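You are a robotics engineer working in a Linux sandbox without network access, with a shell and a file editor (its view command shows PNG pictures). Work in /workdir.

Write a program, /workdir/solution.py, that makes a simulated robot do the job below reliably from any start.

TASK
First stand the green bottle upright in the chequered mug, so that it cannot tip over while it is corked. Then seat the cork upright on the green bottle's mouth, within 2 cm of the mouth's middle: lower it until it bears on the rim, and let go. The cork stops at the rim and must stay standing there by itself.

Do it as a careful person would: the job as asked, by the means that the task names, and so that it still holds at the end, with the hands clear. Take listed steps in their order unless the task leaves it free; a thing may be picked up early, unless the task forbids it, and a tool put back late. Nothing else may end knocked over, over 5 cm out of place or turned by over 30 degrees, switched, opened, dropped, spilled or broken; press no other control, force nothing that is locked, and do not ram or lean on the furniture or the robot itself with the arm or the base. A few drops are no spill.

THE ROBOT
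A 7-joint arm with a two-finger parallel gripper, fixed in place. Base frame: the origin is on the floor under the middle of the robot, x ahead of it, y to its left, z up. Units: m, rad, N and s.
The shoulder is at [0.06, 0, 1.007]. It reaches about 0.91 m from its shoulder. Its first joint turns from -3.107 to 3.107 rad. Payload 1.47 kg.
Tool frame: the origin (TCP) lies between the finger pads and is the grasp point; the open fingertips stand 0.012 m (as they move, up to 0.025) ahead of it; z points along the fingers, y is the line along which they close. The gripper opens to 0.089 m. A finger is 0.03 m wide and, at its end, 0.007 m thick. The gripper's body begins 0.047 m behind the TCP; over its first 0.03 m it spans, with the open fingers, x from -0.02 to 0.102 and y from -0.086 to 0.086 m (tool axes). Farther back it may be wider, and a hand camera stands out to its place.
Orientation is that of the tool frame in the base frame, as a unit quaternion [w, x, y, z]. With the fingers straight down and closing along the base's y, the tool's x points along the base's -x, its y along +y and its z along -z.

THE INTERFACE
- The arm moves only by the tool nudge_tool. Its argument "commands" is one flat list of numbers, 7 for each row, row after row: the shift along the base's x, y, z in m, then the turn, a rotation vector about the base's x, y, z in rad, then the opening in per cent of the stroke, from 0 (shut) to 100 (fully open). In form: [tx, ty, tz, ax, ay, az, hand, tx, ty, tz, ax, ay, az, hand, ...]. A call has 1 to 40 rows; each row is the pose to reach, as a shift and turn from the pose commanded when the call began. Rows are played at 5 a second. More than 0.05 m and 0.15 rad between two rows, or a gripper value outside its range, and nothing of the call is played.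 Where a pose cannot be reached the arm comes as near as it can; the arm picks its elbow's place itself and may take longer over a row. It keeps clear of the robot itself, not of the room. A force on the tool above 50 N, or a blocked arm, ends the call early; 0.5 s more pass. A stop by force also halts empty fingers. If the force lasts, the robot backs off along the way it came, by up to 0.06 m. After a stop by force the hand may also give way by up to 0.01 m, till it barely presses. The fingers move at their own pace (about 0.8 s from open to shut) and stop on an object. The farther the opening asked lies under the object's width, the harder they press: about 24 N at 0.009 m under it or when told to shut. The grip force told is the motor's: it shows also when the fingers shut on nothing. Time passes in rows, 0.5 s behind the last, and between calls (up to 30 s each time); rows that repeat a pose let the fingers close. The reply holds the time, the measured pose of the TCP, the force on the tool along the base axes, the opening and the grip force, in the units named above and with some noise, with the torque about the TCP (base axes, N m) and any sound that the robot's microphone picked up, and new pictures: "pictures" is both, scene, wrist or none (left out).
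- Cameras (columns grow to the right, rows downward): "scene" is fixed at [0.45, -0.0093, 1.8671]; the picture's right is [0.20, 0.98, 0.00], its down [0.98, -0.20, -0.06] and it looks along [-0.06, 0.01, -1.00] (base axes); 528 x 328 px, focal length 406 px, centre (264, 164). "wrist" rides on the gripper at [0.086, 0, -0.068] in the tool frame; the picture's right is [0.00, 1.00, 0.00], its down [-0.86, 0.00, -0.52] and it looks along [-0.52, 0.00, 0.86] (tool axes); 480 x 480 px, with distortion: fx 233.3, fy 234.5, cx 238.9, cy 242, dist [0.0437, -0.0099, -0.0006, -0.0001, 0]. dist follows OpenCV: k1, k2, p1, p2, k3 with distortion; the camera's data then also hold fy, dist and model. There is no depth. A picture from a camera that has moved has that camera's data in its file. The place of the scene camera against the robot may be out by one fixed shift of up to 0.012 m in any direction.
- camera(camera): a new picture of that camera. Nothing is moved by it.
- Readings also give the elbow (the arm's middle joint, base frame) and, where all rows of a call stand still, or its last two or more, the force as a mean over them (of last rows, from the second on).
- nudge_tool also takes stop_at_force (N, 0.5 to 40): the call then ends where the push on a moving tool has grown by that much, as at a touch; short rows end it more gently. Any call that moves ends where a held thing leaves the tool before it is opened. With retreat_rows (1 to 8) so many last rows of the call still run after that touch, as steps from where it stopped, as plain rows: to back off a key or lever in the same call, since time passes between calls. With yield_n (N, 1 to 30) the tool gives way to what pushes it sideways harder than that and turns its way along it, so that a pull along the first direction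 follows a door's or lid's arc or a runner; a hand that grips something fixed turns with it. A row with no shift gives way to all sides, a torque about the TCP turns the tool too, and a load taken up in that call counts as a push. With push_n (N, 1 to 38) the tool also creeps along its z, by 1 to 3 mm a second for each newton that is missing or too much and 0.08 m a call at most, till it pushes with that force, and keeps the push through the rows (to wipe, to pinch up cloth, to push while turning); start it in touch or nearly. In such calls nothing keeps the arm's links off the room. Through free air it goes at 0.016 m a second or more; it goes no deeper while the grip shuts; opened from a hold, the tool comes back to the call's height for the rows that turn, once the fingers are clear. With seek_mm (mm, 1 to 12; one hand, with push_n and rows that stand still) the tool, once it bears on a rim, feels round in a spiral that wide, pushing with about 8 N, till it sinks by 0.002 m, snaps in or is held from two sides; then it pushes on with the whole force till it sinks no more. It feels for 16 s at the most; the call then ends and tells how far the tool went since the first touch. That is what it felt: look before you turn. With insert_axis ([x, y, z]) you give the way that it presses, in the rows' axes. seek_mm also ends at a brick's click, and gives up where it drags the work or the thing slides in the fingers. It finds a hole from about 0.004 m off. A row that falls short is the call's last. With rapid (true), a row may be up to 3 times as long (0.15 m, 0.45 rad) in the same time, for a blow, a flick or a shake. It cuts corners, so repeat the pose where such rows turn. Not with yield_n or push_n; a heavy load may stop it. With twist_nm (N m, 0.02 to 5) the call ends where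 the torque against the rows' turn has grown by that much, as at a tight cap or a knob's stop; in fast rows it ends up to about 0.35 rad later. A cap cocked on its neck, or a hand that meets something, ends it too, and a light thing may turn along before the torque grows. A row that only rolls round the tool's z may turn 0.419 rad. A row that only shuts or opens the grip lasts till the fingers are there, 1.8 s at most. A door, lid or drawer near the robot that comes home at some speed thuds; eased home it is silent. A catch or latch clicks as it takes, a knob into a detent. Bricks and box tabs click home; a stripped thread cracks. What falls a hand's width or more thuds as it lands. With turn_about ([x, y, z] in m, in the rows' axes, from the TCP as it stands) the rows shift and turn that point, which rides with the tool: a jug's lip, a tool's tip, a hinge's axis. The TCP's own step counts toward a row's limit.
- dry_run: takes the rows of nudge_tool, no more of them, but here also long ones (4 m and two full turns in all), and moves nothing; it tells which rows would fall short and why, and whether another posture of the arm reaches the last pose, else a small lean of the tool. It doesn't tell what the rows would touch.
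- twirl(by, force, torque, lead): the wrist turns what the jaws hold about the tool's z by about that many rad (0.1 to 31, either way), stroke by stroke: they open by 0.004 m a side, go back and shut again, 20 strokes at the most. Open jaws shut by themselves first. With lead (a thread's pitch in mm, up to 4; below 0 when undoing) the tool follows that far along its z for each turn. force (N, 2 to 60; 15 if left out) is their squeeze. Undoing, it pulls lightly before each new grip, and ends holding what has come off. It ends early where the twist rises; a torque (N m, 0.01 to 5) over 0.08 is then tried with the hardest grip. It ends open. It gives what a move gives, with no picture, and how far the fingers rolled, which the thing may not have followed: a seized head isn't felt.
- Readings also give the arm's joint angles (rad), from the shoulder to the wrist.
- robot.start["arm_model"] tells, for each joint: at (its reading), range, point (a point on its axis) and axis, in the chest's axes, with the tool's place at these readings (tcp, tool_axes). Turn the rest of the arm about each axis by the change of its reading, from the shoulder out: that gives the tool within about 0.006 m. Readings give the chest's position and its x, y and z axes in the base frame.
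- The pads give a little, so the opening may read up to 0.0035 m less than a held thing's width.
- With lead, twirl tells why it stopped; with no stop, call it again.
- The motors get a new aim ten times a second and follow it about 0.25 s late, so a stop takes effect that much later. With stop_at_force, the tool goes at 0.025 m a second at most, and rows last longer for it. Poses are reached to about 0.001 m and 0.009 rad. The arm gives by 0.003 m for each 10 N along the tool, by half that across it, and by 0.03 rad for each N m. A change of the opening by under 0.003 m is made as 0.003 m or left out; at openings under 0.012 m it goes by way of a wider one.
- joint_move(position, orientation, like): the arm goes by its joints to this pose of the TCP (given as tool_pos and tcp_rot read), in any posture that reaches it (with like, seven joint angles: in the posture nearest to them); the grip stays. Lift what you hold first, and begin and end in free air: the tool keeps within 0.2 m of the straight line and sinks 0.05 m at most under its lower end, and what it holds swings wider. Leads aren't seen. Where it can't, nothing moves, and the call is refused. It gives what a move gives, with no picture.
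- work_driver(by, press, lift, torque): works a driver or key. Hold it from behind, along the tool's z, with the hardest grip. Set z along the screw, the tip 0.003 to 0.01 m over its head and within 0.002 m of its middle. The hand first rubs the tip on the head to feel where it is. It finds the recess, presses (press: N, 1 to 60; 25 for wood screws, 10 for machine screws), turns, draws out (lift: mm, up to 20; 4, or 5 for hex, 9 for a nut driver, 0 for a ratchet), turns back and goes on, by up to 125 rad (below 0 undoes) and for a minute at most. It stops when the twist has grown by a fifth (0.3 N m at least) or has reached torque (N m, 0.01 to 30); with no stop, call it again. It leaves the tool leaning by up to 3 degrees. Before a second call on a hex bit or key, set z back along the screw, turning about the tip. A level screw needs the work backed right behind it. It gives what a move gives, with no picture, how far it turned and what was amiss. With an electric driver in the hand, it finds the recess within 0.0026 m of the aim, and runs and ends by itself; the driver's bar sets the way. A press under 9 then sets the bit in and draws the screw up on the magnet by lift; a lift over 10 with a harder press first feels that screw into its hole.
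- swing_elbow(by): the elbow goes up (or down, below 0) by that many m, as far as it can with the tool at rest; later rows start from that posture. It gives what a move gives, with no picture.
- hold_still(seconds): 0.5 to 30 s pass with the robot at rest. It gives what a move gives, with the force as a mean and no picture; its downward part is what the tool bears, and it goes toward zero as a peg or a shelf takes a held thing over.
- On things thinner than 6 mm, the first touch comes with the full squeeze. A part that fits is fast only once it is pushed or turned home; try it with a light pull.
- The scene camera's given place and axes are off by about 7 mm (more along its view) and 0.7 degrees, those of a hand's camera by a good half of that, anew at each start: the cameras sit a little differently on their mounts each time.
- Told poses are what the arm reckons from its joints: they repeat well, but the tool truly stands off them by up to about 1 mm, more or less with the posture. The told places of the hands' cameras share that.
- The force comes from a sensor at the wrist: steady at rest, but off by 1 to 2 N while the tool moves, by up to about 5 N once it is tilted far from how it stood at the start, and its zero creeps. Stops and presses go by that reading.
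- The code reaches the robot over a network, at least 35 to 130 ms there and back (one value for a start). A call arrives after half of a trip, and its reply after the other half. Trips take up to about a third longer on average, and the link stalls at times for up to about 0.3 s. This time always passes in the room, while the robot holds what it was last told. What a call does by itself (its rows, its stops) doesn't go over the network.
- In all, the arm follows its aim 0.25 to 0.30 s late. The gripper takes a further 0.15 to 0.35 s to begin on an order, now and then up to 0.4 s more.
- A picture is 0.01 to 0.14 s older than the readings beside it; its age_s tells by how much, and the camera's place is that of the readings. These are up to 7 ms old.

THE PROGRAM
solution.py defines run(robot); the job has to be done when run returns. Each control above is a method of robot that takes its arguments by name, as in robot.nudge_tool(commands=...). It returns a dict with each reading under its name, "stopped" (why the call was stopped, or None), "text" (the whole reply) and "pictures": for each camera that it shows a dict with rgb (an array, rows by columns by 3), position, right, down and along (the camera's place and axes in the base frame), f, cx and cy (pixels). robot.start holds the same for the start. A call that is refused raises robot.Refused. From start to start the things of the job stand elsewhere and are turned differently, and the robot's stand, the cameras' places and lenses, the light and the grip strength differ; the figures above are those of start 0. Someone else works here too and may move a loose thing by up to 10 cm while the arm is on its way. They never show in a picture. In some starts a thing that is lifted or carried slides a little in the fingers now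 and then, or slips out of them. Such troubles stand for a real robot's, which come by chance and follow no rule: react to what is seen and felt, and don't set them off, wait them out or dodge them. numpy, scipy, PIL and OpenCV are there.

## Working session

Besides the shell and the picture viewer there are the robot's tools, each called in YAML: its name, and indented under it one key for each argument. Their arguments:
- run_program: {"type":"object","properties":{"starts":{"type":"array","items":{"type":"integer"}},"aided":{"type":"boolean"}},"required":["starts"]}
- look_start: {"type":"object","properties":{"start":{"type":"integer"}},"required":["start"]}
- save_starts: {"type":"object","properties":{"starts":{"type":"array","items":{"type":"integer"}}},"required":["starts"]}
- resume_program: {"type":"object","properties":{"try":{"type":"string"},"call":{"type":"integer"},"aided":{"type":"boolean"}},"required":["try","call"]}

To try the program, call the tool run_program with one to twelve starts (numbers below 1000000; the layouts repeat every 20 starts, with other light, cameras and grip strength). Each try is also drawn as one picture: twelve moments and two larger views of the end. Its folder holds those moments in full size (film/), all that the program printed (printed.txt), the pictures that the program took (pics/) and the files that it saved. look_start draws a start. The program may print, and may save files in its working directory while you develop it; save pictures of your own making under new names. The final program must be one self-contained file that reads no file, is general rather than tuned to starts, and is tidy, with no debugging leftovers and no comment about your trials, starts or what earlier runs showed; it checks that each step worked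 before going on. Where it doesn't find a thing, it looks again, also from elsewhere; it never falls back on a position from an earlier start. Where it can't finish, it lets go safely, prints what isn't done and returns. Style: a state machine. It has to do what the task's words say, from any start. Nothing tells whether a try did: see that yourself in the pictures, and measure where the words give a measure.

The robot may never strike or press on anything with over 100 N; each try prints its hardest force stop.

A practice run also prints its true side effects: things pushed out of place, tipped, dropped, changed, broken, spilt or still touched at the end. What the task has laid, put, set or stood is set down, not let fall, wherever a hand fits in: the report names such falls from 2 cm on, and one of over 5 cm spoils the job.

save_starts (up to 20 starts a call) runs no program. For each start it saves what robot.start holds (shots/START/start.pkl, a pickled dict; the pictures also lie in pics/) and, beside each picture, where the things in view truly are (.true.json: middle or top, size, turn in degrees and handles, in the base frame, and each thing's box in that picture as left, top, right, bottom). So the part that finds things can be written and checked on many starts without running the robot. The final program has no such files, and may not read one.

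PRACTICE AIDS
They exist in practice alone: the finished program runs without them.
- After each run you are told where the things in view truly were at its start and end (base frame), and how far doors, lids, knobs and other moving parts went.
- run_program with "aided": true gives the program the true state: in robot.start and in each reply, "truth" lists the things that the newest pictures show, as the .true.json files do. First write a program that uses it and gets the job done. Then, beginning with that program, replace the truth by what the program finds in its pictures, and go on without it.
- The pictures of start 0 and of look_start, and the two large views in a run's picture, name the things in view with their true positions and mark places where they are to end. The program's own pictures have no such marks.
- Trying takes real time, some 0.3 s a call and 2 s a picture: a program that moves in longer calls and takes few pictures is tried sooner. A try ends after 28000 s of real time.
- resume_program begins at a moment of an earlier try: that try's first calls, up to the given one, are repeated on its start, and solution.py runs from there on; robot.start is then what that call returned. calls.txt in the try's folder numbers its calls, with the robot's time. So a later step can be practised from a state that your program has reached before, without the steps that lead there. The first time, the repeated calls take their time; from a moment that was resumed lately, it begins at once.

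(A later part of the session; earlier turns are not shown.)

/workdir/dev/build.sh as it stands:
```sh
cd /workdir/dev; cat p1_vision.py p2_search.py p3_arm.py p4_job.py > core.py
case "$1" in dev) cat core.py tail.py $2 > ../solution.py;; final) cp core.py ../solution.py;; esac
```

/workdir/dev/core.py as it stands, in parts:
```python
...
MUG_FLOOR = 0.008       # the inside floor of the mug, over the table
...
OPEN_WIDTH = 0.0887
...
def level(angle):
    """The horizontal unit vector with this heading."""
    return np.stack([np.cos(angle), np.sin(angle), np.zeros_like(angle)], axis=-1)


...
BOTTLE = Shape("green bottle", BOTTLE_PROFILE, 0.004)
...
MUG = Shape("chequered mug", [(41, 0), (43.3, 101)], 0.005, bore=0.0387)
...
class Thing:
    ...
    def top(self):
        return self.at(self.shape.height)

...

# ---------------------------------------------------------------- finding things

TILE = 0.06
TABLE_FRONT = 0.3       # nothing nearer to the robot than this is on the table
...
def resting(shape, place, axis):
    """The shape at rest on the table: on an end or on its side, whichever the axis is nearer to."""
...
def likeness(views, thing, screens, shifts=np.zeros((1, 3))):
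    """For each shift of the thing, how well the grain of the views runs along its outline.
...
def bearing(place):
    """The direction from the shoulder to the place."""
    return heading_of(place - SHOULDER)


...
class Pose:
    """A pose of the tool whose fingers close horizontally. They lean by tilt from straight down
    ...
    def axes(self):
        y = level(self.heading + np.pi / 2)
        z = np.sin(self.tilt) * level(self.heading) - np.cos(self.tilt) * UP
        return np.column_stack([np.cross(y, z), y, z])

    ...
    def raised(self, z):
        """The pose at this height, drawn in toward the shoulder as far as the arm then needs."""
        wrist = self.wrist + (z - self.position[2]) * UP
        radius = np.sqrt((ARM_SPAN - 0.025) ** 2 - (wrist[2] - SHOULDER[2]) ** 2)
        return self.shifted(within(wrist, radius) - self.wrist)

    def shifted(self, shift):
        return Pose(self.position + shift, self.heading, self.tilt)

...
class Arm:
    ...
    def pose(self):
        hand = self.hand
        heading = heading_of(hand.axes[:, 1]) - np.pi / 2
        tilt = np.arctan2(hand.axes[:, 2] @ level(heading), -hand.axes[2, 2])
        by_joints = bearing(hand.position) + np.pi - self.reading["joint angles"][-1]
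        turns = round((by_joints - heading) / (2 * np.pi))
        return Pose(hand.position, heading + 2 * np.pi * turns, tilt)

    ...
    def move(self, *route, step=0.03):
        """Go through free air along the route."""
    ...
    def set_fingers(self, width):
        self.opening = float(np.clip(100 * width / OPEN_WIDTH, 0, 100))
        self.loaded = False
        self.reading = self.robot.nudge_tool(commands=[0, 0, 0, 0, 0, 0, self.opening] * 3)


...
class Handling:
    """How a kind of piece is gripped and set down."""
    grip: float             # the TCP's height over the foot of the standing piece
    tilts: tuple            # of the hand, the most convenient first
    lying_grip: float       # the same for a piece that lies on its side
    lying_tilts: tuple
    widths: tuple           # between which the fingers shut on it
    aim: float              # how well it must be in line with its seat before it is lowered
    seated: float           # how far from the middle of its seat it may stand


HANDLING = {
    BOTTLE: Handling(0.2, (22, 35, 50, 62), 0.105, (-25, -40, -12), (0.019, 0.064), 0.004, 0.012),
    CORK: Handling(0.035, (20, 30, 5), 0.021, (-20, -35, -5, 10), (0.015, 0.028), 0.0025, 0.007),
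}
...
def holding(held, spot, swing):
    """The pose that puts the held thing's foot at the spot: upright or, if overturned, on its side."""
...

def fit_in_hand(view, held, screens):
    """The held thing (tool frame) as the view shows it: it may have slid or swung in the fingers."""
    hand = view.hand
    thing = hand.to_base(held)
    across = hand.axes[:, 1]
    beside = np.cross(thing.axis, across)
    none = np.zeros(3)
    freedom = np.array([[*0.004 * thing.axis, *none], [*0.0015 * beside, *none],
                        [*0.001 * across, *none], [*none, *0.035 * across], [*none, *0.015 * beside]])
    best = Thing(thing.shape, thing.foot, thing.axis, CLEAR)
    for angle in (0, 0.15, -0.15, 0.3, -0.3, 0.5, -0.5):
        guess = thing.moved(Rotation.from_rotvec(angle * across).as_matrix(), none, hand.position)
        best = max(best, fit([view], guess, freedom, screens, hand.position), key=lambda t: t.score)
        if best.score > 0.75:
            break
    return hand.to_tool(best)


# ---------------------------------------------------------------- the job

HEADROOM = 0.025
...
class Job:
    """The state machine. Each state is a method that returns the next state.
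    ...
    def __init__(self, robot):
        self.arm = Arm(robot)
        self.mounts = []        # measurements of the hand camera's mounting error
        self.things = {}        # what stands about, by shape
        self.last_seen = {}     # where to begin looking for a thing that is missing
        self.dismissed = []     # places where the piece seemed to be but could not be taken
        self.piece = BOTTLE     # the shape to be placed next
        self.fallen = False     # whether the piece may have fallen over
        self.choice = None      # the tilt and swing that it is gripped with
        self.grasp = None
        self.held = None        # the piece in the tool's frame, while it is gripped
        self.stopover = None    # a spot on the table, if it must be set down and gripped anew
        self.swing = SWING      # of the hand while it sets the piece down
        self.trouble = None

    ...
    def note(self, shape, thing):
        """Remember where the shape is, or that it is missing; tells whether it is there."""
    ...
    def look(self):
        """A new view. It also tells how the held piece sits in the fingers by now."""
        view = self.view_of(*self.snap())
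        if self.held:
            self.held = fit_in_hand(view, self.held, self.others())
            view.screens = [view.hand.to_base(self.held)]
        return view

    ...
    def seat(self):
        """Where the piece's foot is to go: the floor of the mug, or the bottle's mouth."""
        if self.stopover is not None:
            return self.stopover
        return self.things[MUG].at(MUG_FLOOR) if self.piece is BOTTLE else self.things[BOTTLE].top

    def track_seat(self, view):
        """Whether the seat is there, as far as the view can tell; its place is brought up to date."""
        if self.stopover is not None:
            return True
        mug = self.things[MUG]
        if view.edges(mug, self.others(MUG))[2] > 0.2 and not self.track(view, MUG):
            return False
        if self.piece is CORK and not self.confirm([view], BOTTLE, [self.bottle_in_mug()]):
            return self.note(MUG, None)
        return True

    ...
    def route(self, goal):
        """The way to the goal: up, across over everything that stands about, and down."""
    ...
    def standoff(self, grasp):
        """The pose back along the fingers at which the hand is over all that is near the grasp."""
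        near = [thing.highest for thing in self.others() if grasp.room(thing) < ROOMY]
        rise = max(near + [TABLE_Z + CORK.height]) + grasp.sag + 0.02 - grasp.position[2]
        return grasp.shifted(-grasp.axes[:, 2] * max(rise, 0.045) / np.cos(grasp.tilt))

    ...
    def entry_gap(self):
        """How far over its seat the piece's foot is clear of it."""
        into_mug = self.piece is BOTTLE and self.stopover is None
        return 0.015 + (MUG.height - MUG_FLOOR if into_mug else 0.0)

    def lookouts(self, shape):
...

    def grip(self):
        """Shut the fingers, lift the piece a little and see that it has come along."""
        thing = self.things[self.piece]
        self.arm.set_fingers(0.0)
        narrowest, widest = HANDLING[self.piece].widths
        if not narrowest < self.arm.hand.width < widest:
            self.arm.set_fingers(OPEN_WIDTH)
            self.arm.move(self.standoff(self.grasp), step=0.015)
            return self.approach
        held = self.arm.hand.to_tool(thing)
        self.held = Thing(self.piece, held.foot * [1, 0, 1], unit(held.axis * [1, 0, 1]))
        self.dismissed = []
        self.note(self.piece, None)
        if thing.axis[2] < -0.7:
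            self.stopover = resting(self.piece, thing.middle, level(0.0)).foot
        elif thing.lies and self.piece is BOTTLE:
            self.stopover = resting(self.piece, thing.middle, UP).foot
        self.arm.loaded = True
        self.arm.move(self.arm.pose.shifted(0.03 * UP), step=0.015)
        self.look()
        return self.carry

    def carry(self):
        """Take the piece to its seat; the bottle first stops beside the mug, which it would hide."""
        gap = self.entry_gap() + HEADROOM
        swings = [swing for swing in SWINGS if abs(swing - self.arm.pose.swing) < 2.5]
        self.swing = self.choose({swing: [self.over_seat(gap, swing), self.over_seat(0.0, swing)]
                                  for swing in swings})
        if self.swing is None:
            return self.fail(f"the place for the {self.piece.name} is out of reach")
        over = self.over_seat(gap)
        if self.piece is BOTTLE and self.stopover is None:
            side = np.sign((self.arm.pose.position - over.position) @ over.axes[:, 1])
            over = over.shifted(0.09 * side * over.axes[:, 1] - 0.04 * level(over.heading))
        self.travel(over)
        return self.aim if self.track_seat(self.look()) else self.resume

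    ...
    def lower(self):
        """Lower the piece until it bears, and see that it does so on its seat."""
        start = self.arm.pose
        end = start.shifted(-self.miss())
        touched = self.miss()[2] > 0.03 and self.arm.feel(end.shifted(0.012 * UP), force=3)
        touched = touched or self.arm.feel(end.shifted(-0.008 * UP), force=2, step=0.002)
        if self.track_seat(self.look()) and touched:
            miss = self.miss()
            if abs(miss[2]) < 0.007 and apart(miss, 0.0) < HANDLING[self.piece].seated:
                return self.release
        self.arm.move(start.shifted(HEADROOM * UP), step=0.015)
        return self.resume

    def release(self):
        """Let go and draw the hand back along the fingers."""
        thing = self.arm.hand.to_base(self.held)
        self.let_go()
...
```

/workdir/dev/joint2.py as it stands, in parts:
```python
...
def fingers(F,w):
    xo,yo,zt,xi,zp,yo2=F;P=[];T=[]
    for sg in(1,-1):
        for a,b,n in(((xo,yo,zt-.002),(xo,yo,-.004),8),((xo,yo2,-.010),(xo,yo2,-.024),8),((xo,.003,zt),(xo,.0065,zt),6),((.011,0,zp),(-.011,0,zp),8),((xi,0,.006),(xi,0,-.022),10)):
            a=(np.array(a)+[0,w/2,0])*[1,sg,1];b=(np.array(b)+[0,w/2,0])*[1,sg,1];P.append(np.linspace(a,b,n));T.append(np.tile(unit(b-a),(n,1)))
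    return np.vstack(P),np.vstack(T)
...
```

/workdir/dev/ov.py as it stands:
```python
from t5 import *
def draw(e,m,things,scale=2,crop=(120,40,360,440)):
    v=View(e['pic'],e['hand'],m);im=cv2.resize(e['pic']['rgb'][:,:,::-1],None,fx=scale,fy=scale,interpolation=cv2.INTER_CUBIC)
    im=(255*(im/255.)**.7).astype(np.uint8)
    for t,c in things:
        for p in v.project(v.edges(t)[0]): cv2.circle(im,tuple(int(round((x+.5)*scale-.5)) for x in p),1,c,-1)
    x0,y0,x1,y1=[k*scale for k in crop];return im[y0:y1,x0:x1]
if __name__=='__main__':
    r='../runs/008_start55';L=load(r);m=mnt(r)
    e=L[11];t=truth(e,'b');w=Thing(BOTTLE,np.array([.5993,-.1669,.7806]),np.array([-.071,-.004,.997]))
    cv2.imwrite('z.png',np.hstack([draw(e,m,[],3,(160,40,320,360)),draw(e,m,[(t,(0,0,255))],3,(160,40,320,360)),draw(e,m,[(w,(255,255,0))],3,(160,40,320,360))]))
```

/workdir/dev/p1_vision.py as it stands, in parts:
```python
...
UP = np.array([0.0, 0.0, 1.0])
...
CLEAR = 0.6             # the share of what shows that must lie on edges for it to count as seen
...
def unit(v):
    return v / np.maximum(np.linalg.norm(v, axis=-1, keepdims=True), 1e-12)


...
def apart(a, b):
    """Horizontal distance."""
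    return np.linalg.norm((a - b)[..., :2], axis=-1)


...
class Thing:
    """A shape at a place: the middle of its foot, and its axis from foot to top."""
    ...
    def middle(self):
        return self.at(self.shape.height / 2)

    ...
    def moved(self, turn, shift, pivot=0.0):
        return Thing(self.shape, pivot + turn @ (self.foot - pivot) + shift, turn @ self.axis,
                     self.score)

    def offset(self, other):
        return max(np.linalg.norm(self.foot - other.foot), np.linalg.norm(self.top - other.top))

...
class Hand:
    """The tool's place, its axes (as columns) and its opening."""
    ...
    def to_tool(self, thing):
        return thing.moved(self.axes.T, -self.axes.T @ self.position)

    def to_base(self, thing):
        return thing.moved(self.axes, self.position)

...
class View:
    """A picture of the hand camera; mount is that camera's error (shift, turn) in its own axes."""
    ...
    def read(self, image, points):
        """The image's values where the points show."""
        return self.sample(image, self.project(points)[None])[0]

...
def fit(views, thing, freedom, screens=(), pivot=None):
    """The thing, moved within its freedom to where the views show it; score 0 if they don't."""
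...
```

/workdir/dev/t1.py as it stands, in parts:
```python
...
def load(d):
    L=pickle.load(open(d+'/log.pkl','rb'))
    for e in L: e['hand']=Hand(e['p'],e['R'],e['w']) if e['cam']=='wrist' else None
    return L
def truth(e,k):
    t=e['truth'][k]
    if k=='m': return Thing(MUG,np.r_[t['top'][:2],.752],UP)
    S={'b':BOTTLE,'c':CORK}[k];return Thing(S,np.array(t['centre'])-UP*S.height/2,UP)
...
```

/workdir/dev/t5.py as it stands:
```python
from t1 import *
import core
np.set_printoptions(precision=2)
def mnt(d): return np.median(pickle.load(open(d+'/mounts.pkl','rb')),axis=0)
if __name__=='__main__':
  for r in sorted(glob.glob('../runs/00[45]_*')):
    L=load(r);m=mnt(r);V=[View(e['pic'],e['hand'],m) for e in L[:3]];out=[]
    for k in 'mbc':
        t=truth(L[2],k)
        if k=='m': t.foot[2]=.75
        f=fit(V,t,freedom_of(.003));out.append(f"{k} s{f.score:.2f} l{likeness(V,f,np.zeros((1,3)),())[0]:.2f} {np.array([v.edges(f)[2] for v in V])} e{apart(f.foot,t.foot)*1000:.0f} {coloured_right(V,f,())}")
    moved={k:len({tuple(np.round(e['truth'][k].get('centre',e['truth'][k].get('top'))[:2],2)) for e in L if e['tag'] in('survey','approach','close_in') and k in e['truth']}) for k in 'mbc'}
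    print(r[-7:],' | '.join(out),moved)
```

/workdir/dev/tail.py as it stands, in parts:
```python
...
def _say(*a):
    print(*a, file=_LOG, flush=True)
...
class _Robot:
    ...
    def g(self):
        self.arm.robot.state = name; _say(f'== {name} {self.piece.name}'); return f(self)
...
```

```bash
cd /workdir/dev; python3 - <<'EOF'
old=open('core_old.py').read()
open('p1_vision.py','w').write(old[:old.index('\n\n# ---------------------------------------------------------------- finding things')])
def rep(a,b):
    global s
    assert s.count(a)==1,a
    s=s.replace(a,b)
s=open('p4_job.py').read()
a=s.index('def fit_in_hand');b=s.index('# ---------------------------------------------------------------- the job')
s=s[:a]+'''def fit_in_hand(view, held, screens):
    """The held thing (tool frame) as the view shows it: it may have slid in the fingers."""
    hand, play = view.hand, HANDLING[held.shape].play
    thing = hand.to_base(held)
    across = hand.axes[:, 1]
    beside = np.cross(thing.axis, across)
    freedom = np.zeros((5, 6))
    freedom[:3, :3] = 0.004 * thing.axis, BES * beside, 0.001 * across
    freedom[3:, 3:] = play * across, min(play, 0.015) * beside
    thing = fit([view], thing, freedom, screens, hand.position)
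    return hand.to_tool(thing) if thing.score > CLEAR else held
BES = 0.0015

'''+s[b:]
rep('''    aim: float              # how well''','''    play: float             # how far it may turn in the fingers from one look to the next
    aim: float              # how well''')
rep('''(0.019, 0.064), 0.004, 0.012)''','''(0.019, 0.064), 0.004, 0.004, 0.012)''')
rep('''(0.015, 0.028), 0.0025, 0.007)''','''(0.015, 0.028), 0.04, 0.0025, 0.007)''')
open('p4_job.py','w').write(s)
EOF
sh build.sh; diff core.py core_old.py | head -60; cat > t14.py <<'EOF'
import sys,importlib,pickle,glob,numpy as np
import core as C
np.set_printoptions(precision=1,suppress=True,linewidth=190)
# replay: chain the in-hand estimate from the pre-grasp belief through the logged looks
for bes,play in eval(sys.argv[1]):
    C.BES=bes;C.HANDLING[C.BOTTLE].play=play;out={'b':[],'c':[]}
    for r in sorted(glob.glob('../runs/00[4-8]_*')):
        L=pickle.load(open(r+'/log.pkl','rb'));m=np.median(pickle.load(open(r+'/mounts.pkl','rb')),axis=0);held=None
        for i,e in enumerate(L[:60]):
            if e['w']>.03 or e['tag'] not in('grip','carry','aim','lower'): held=None;continue
            k='b' if e['w']>.025 else 'c';S={'b':C.BOTTLE,'c':C.CORK}[k]
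            h=C.Hand(e['p'],e['R'],e['w']);v=C.View(e['pic'],h,m)
            if e['tag']=='grip':
                p=L[i-1];t=C.Thing(S,*p['things'][S.name]);t=C.Hand(p['p'],p['R'],0).to_tool(t);held=C.Thing(S,t.foot*[1,0,1],C.unit(t.axis*[1,0,1]))
            if held is None or k not in e['truth']: continue
            sc=[C.Thing({'chequered mug':C.MUG,'green bottle':C.BOTTLE}[n],*x) for n,x in e['things'].items() if n in('chequered mug','green bottle') and n!=S.name]
            new=C.fit_in_hand(v,held,sc);ok=new is not held;held=new;f=h.to_base(held);T=e['truth'][k]
            out[k].append((C.apart(f.middle,np.array(T['centre']))*1000,(f.middle[2]-T['centre'][2])*1000,abs(np.degrees(np.arccos(f.axis[2]))-T['tilt']),ok,r[-7:],i,e['tag']))
    for k,o in out.items():
        a=np.array([x[:4] for x in o],float)
        print(bes,play,k,len(o),'xy med/max',np.median(a[:,0]).round(1),np.sort(a[:,0])[-4:],'z',np.sort(a[:,1])[[0,1,len(a)//2,-2,-1]],'tilt',np.sort(a[:,2])[-4:],'unfit',(a[:,3]==0).sum(),max(o)[4:])
EOF
(python3 t14.py "[(.0015,.004),(.0015,.002)]" > o1.txt &  python3 t14.py "[(.003,.004),(.002,.008)]" > o2.txt; wait); cat o1.txt o2.txt
```

```text
627d626
<     play: float             # how far it may turn in the fingers from one look to the next
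633,634c632,633
<     BOTTLE: Handling(0.2, (22, 35, 50, 62), 0.105, (-25, -40, -12), (0.019, 0.064), 0.004, 0.004, 0.012),
<     CORK: Handling(0.035, (20, 30, 5), 0.021, (-20, -35, -5, 10), (0.015, 0.028), 0.04, 0.0025, 0.007),
---
>     BOTTLE: Handling(0.2, (22, 35, 50, 62), 0.105, (-25, -40, -12), (0.019, 0.064), 0.004, 0.012),
>     CORK: Handling(0.035, (20, 30, 5), 0.021, (-20, -35, -5, 10), (0.015, 0.028), 0.0025, 0.007),
667,668c666,667
<     """The held thing (tool frame) as the view shows it: it may have slid in the fingers."""
<     hand, play = view.hand, HANDLING[held.shape].play
---
>     """The held thing (tool frame) as the view shows it: it may have slid or swung in the fingers."""
>     hand = view.hand
672,677c671,681
<     freedom = np.zeros((5, 6))
<     freedom[:3, :3] = 0.004 * thing.axis, BES * beside, 0.001 * across
<     freedom[3:, 3:] = play * across, min(play, 0.015) * beside
<     thing = fit([view], thing, freedom, screens, hand.position)
<     return hand.to_tool(thing) if thing.score > CLEAR else held
< BES = 0.0015
---
>     none = np.zeros(3)
>     freedom = np.array([[*0.004 * thing.axis, *none], [*0.0015 * beside, *none],
>                         [*0.001 * across, *none], [*none, *0.035 * across], [*none, *0.015 * beside]])
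>     best = Thing(thing.shape, thing.foot, thing.axis, CLEAR)
>     for angle in (0, 0.15, -0.15, 0.3, -0.3, 0.5, -0.5):
>         guess = thing.moved(Rotation.from_rotvec(angle * across).as_matrix(), none, hand.position)
>         best = max(best, fit([view], guess, freedom, screens, hand.position), key=lambda t: t.score)
>         if best.score > 0.75:
>             break
>     return hand.to_tool(best)
> 
0.0015 0.004 b 183 xy med/max 1.3 [3.  3.1 3.4 3.5] z [-3.3 -2.9 -0.1 25.6 25.7] tilt [2.4 2.4 2.4 2.7] unfit 2 ('start43', 8, 'lower')
0.0015 0.004 c 138 xy med/max 1.1 [2.7 3.7 4.2 4.4] z [-2.  -1.7 -0.1  1.4  1.7] tilt [2.1 2.2 2.5 2.6] unfit 0 ('start45', 49, 'aim')
0.0015 0.002 b 183 xy med/max 1.5 [5.4 5.5 6.  6. ] z [-2.8 -2.8 -0.1 25.7 25.8] tilt [3.6 4.  4.  4. ] unfit 2 ('start55', 58, 'aim')
0.0015 0.002 c 138 xy med/max 1.1 [2.7 3.7 4.2 4.4] z [-2.  -1.7 -0.1  1.4  1.7] tilt [2.1 2.2 2.5 2.6] unfit 0 ('start45', 49, 'aim')
0.003 0.004 b 183 xy med/max 1.4 [11.4 11.6 11.6 11.7] z [-3.1 -2.8 -0.1 25.6 25.8] tilt [2.4 2.7 2.7 2.9] unfit 2 ('_start2', 10, 'aim')
0.003 0.004 c 138 xy med/max 1.2 [2.9 3.2 4.4 4.4] z [-2.1 -1.7 -0.   1.5  2.1] tilt [2.2 2.3 2.4 2.6] unfit 0 ('start45', 49, 'aim')
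0.002 0.008 b 183 xy med/max 1.1 [3.  3.1 3.6 4.9] z [-3.1 -3.1 -0.1 40.  40.7] tilt [2.2 2.5 2.6 2.9] unfit 3 ('_start2', 7, 'aim')
0.002 0.008 c 138 xy med/max 1.1 [2.8 3.4 4.3 4.4] z [-2.1 -1.7 -0.   1.5  1.9] tilt [2.1 2.3 2.3 2.6] unfit 0 ('start45', 49, 'aim')
```

```bash
cd /workdir/dev; cat >> t14.py <<'EOF'
        if k=='b': print([(x[4:],round(x[1])) for x in o if abs(x[1])>4 or not x[3]])
EOF
python3 t14.py "[(.0015,.004)]"
```

```text
0.0015 0.004 b 183 xy med/max 1.3 [3.  3.1 3.4 3.5] z [-3.3 -2.9 -0.1 25.6 25.7] tilt [2.4 2.4 2.4 2.7] unfit 2 ('start43', 8, 'lower')
[(('_start2', 5, 'grip'), 19), (('_start2', 6, 'carry'), 15), (('start43', 5, 'grip'), 26), (('start43', 6, 'carry'), 26), (('start43', 7, 'aim'), 25), (('start43', 8, 'lower'), 24)]
0.0015 0.004 c 138 xy med/max 1.1 [2.7 3.7 4.2 4.4] z [-2.  -1.7 -0.1  1.4  1.7] tilt [2.1 2.2 2.5 2.6] unfit 0 ('start45', 49, 'aim')
```

```bash
cd /workdir/dev; cat > t15.py <<'EOF'
from ov import *
import core
ims=[]
for r,i in [('004_start2',5),('006_start43',5),('008_start43',5)]:
    r='../runs/'+r;L=load(r);m=mnt(r);e=L[i];t=truth(e,'b');h=e['hand'];v=View(e['pic'],h,m)
    p=L[i-1];g=p['hand'].to_tool(Thing(BOTTLE,*p['things'][BOTTLE.name]));g=Thing(BOTTLE,g.foot*[1,0,1],unit(g.axis*[1,0,1]))
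    f=h.to_base(fit_in_hand(v,g,[]));print(r,i,(h.to_base(g).foot-t.foot)*1000,(f.foot-t.foot)*1000,f.score)
    im=draw(e,m,[(t,(0,0,255)),(f,(255,255,0))],3,(160,40,320,400))
    ims.append(im)
cv2.imwrite('z.png',np.hstack(ims))
EOF
python3 t15.py
```

```text
../runs/004_start2 5 [-2.95 -0.19 32.11] [ 0.03 -0.43 19.29] 0.7264957264957265
../runs/006_start43 5 [-0.89 -1.07 21.2 ] [ 2.61 -1.94 25.59] 0.7674418604651163
../runs/008_start43 5 [-0.17 -0.38  0.2 ] [ 0.88 -0.7  -1.02] 0.9291338582677166
```

View /workdir/dev/z.png

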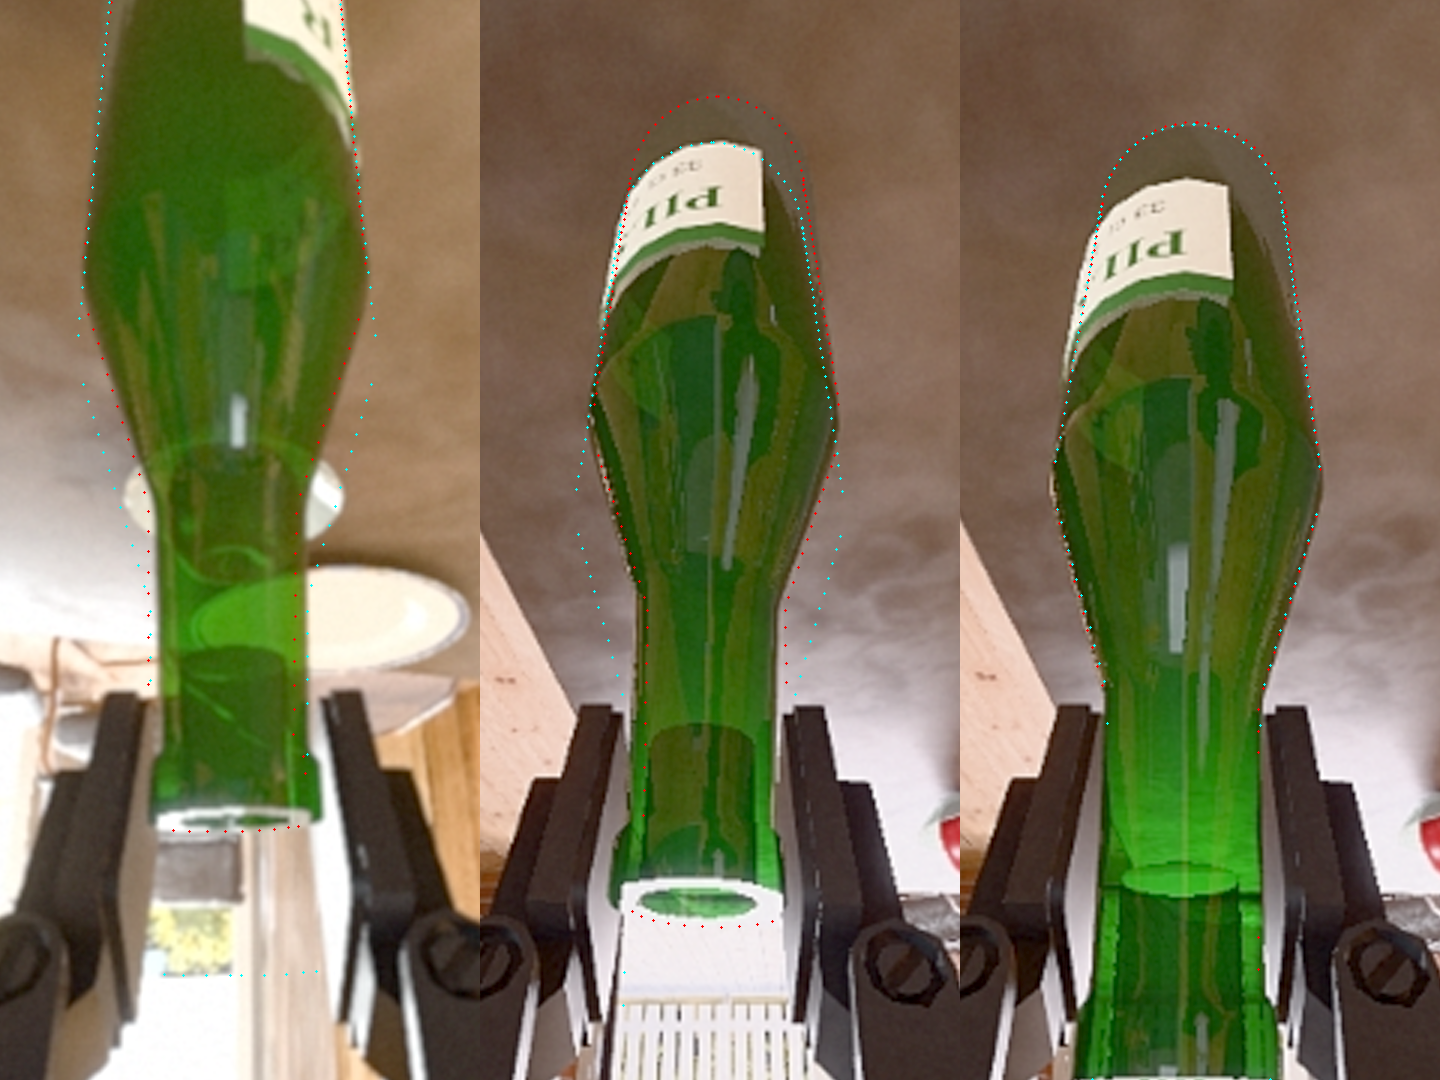

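```bash
cd /workdir/dev; python3 - <<'EOF'
def rep(a,b):
    global s
    assert s.count(a)==1,a
    s=s.replace(a,b)
s=open('p4_job.py').read()
a=s.index('    freedom = np.zeros((5, 6))');b=s.index('# ---------------------------------------------------------------- the job')
s=s[:a]+'''    freedom = np.zeros((5, 6))
    freedom[:3, :3] = 0.003 * thing.axis, 0.0015 * beside, 0.001 * across
    freedom[3:, 3:] = play * across, min(play, 0.015) * beside
    best, least = thing, -1.0
    for slide in np.arange(0, 0.04, 0.007):
        guess = fit([view], thing.moved(np.eye(3), -slide * UP), freedom, screens, hand.position)
        alike = likeness([view], guess, screens)[0]
        if guess.score > CLEAR and alike > least:
            best, least = guess, alike + MARGIN
    return hand.to_tool(best)
MARGIN = 0.02

'''+s[b:]
open('p4_job.py','w').write(s)
s=open('t14.py').read()
rep("C.BES=bes","C.MARGIN=bes")
rep("ok=new is not held","ok=new.offset(held)>1e-9")
open('t14.py','w').write(s)
EOF
sh build.sh; (time python3 t14.py "[(.02,.004)]" > o1.txt &  python3 t14.py "[(.05,.004)]" > o2.txt; wait); cat o1.txt o2.txt
```

```text
0.02 0.004 b 183 xy med/max 1.2 [3.  3.1 3.1 3.6] z [-12.8  -3.2  -0.1   1.1   1.2] tilt [2.4 2.6 2.7 2.8] unfit 0 ('start45', 14, 'aim')
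[(('start45', 14, 'aim'), -13)]
0.02 0.004 c 138 xy med/max 1.2 [2.7 3.  4.3 4.4] z [-2.  -1.7 -0.1  1.4  1.7] tilt [2.  2.3 2.5 2.5] unfit 0 ('start45', 49, 'aim')
0.05 0.004 b 183 xy med/max 1.2 [3.  3.  3.1 3.1] z [-3.2 -2.9 -0.1  1.2  2.6] tilt [2.4 2.4 2.4 2.7] unfit 0 ('start32', 8, 'lower')
[]
0.05 0.004 c 138 xy med/max 1.2 [2.7 2.9 4.2 4.4] z [-2.  -1.7 -0.1  1.4  1.7] tilt [2.  2.3 2.5 2.5] unfit 0 ('start45', 49, 'aim')
real	1m14.280s
user	1m14.079s
sys	0m0.406s
```

```bash
cd /workdir/dev; python3 - <<'EOF'
def rep(a,b):
    global s
    assert s.count(a)==1,a
    s=s.replace(a,b)
s=open('p4_job.py').read()
rep("alike + MARGIN","alike + 0.05")
rep("MARGIN = 0.02\n","\n")
a=s.index('    def grip(');b=s.index('    def carry(')
s=s[:a]+'''    def grip(self):
        """Shut the fingers, lift the piece a little and see that it has come along."""
        thing = self.things[self.piece]
        self.arm.set_fingers(0.0)
        narrowest, widest = HANDLING[self.piece].widths
        if not narrowest < self.arm.hand.width < widest:
            self.arm.set_fingers(OPEN_WIDTH)
            self.arm.move(self.standoff(self.grasp), step=0.015)
            return self.approach
        held = self.arm.hand.to_tool(thing)
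        self.held = held = Thing(self.piece, held.foot * [1, 0, 1], unit(held.axis * [1, 0, 1]))
        self.note(self.piece, None)
        self.arm.loaded, self.dismissed, self.misses = True, [], 0
        self.arm.move(self.arm.pose.shifted(0.03 * UP), step=0.015)
        self.look()
        self.origin = thing.foot
        if thing.axis[2] < -0.7:
            self.stopover = resting(self.piece, thing.middle, level(0.0)).foot
        elif self.piece is BOTTLE and thing.lies:
            self.stopover = self.origin = resting(self.piece, thing.middle, UP).foot
        elif self.piece is BOTTLE and self.held.offset(held) > 0.012:
            self.stopover = self.origin
        return self.carry

'''+s[b:]
rep('''        self.arm.move(start.shifted(HEADROOM * UP), step=0.015)
        return self.resume
''','''        self.arm.move(start.shifted(HEADROOM * UP), step=0.015)
        self.misses += 1
        if self.piece is BOTTLE and self.misses > 1:
            self.stopover = self.origin
        return self.resume
''')
rep('''        self.stopover = None    # a spot on the table, if it must be set down and gripped anew
''','''        self.origin = None      # the spot that it was taken from
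        self.stopover = None    # a spot where it must be set down and gripped anew, if any
        self.misses = 0         # how often it was lowered in vain in this grip
''')
rep('''        into_mug = self.piece is BOTTLE and self.stopover is None
        return 0.015 + (MUG.height - MUG_FLOOR if into_mug else 0.0)
''','''        mug = self.things[MUG]
        depth = mug.top[2] - self.seat()[2] if apart(self.seat(), mug.foot) < MUG.bore else 0.0
        return 0.015 + max(depth, 0.0)
''')
open('p4_job.py','w').write(s)
EOF
cat > setup_bottle.py <<'EOF'


def _setup(job):
    """Practice only: let the bottle fall over once, then let the job go on."""
    import random
    rng = random.Random(int(job.arm.robot.start['pictures']['wrist']['rgb'].sum()))
    carry, done = Job.carry, []
    def wrapped(self):
        if self.piece is BOTTLE and not done:
            done.append(1); _say('== DROP bottle')
            m = self.things[MUG].foot
            swing = rng.choice([.3, 1.0, 1.8, 2.5, 3.2, 4.0, 4.8, 5.6])
            c = np.array([.56, m[1] - .26, .775]); d = level(bearing(c) + swing)
            up = holding(self.held, c - .11 * d, swing)
            up = Pose(up.position, bearing(c) + swing, up.tilt)
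            self.arm.move(*self.route(up.raised(1.1)), up)
            p = Pose(up.position, up.heading, up.tilt - .5); p = p.shifted(c - .11 * d - p.position - p.axes @ self.held.foot)
            self.arm.move(p)
            self.arm.set_fingers(.088); self.arm.move(self.arm.pose.shifted(.08 * UP)); self.arm.robot.hold_still(seconds=3)
            raise Slipped
        return carry(self)
    wrapped.__name__ = 'carry'; Job.carry = wrapped
EOF
sh build.sh dev setup_bottle.py; cat > t17.py <<'EOF'
import sys,pickle,glob,numpy as np
import core as C
np.set_printoptions(precision=1,suppress=True,linewidth=190)
rng=np.random.default_rng(0);out={}
for r in sorted(glob.glob('../runs/00[57]_*')):
    L=pickle.load(open(r+'/log.pkl','rb'));m=np.median(pickle.load(open(r+'/mounts.pkl','rb')),axis=0)
    for i,e in enumerate(L[:30]):
        if e['w']>.03 or e['tag'] not in('grip','carry','aim','lower'): continue
        k='b' if e['w']>.025 else 'c';S={'b':C.BOTTLE,'c':C.CORK}[k]
        if k not in e['truth'] or e['truth'][k]['tilt']>1: continue
        h=C.Hand(e['p'],e['R'],e['w']);v=C.View(e['pic'],h,m);t=C.Thing(S,np.array(e['truth'][k]['centre'])-C.UP*S.height/2,C.UP)
        sc=[C.Thing({'chequered mug':C.MUG,'green bottle':C.BOTTLE}[n],*x) for n,x in e['things'].items() if n in('chequered mug','green bottle') and n!=S.name]
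        for _ in range(2):
            d=rng.uniform(.003,.033 if k=='b' else .014);f=h.to_base(C.fit_in_hand(v,h.to_tool(t.moved(np.eye(3),d*C.UP)),sc))
            out.setdefault((k,e['tag']),[]).append((np.linalg.norm(f.foot-t.foot)*1000,d*1000))
for k,o in sorted(out.items()): print(k,len(o),np.array(sorted(o)[-4:]).T.tolist() and np.array(sorted(o)[-4:]).T.ravel())
EOF
python3 t17.py
```

```text
('b', 'aim') 46 [ 2.8  3.1  3.1  3.3 28.9  4.8 27.4 30.4]
('b', 'carry') 32 [ 2.9  2.9  3.4  3.4 31.8 14.1 32.9 21.6]
('b', 'grip') 36 [ 2.8  2.8  3.1  3.2 12.  27.5 14.6  8.3]
('b', 'lower') 36 [ 3.2  3.3  3.4  3.7 25.7 15.9 14.4 28.4]
('c', 'aim') 18 [ 1.3  1.4  1.6  1.6 10.8 13.3 12.5  5.7]
('c', 'carry') 16 [ 1.6  1.8  1.8  1.8 11.8 12.4  6.4 11.5]
('c', 'grip') 50 [ 2.   2.   2.3  2.4  3.7 10.8  8.1 13. ]
('c', 'lower') 18 [ 1.3  1.3  1.3  8.9 13.2  3.1 11.  12.7]
```

run_program:
  starts: [40,43,45,47,55,58]
  aided: true

```text
start 40: the program ran to its end; ended at 121 s after 74 calls; force stops 0; side effects: none; picture: runs/009_start40/film.png
truly, at the start (base frame, m): deposit bottle middle [0.5, -0.268, 0.862], turned 175.0 degrees; table mug top [0.63, 0.11, 0.758], turned -75.0 degrees; bottle cork middle [0.55, 0.4, 0.765], turned -90.0 degrees
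truly, at the end (base frame, m): deposit bottle middle [0.63, 0.108, 0.87], turned -154.0 degrees; bottle cork middle [0.631, 0.109, 0.998], turned -118.0 degrees; chequered mug middle [0.635, 0.092, 0.802], turned -75.0 degrees; place mat middle [0.596, 0.124, 0.751], turned -90.0 degrees; deposit bottle middle [0.8, 0.4, 0.862], turned -90.0 degrees
The green bottle has slipped out of the fingers.
The green bottle stands in the mug and the cork stands on its mouth.

start 43: the program ran to its end; ended at 221 s after 121 calls; force stops 0; side effects: none; picture: runs/009_start43/film.png
truly, at the start (base frame, m): deposit bottle middle [0.432, -0.237, 0.862], turned -28.0 degrees; table mug top [0.58, 0.11, 0.758], turned -75.0 degrees; bottle cork middle [0.5, 0.4, 0.765], turned -90.0 degrees
truly, at the end (base frame, m): deposit bottle middle [0.578, 0.11, 0.87], turned 71.0 degrees; bottle cork middle [0.578, 0.11, 0.998], turned -99.0 degrees; chequered mug middle [0.585, 0.092, 0.802], turned -75.0 degrees; place mat middle [0.546, 0.123, 0.751], turned -90.0 degrees; deposit bottle middle [0.75, 0.4, 0.862], turned -90.0 degrees
The green bottle has slipped out of the fingers.
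The cork has slipped out of the fingers.
The green bottle stands in the mug and the cork stands on its mouth.

start 45: the program ran to its end; ended at 92 s after 53 calls; force stops 0; side effects: none; picture: runs/009_start45/film.png
truly, at the start (base frame, m): deposit bottle middle [0.446, -0.249, 0.862], turned -152.0 degrees; table mug top [0.58, 0.06, 0.758], turned -75.0 degrees; bottle cork middle [0.5, 0.35, 0.765], turned -90.0 degrees; chequered mug middle [0.585, 0.042, 0.802], turned -75.0 degrees; place mat middle [0.546, 0.073, 0.751], turned -90.0 degrees
truly, at the end (base frame, m): deposit bottle middle [0.577, 0.059, 0.87], turned -114.0 degrees; bottle cork middle [0.577, 0.06, 0.998], turned -121.0 degrees; chequered mug middle [0.585, 0.042, 0.802], turned -75.0 degrees; place mat middle [0.546, 0.073, 0.751], turned -90.0 degrees; deposit bottle middle [0.75, 0.35, 0.862], turned -90.0 degrees
The green bottle stands in the mug and the cork stands on its mouth.

start 47: the program ran to its end; ended at 94 s after 53 calls; force stops 0; side effects: none; picture: runs/009_start47/film.png
truly, at the start (base frame, m): deposit bottle middle [0.538, -0.259, 0.862], turned 40.0 degrees; table mug top [0.58, 0.01, 0.758], turned -75.0 degrees; bottle cork middle [0.5, 0.3, 0.765], turned -90.0 degrees
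truly, at the end (base frame, m): deposit bottle middle [0.581, 0.008, 0.87], turned 132.0 degrees; bottle cork middle [0.583, 0.008, 0.998], turned -123.0 degrees; chequered mug middle [0.585, -0.008, 0.802], turned -75.0 degrees; deposit bottle middle [0.75, 0.3, 0.862], turned -90.0 degrees; place mat middle [0.546, 0.023, 0.751], turned -90.0 degrees
The green bottle stands in the mug and the cork stands on its mouth.

start 55: the program ran to its end; ended at 87 s after 53 calls; force stops 0; side effects: none; picture: runs/009_start55/film.png
truly, at the start (base frame, m): deposit bottle middle [0.499, -0.326, 0.862], turned 78.0 degrees; table mug top [0.58, 0.06, 0.758], turned -75.0 degrees; bottle cork middle [0.5, 0.35, 0.765], turned -90.0 degrees; chequered mug middle [0.585, 0.042, 0.802], turned -75.0 degrees; place mat middle [0.546, 0.073, 0.751], turned -90.0 degrees
truly, at the end (base frame, m): deposit bottle middle [0.58, 0.057, 0.87], turned 120.0 degrees; bottle cork middle [0.58, 0.058, 0.998], turned -122.0 degrees; chequered mug middle [0.585, 0.042, 0.802], turned -75.0 degrees; place mat middle [0.546, 0.073, 0.751], turned -90.0 degrees; deposit bottle middle [0.75, 0.35, 0.862], turned -90.0 degrees
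The green bottle stands in the mug and the cork stands on its mouth.

start 58: the program ran to its end; ended at 171 s after 95 calls; force stops 0; side effects: none; picture: runs/009_start58/film.png
truly, at the start (base frame, m): deposit bottle middle [0.574, -0.383, 0.862], turned 73.0 degrees; table mug top [0.58, 0.06, 0.758], turned -75.0 degrees; bottle cork middle [0.5, 0.35, 0.765], turned -90.0 degrees; chequered mug middle [0.585, 0.042, 0.802], turned -75.0 degrees
truly, at the end (base frame, m): deposit bottle middle [0.58, 0.058, 0.87], turned 115.0 degrees; bottle cork middle [0.58, 0.058, 0.998], turned -122.0 degrees; chequered mug middle [0.585, 0.042, 0.802], turned -75.0 degrees; place mat middle [0.546, 0.073, 0.751], turned -90.0 degrees; deposit bottle middle [0.75, 0.35, 0.862], turned -90.0 degrees
The green bottle has slipped out of the fingers.
The green bottle stands in the mug and the cork stands on its mouth.
```

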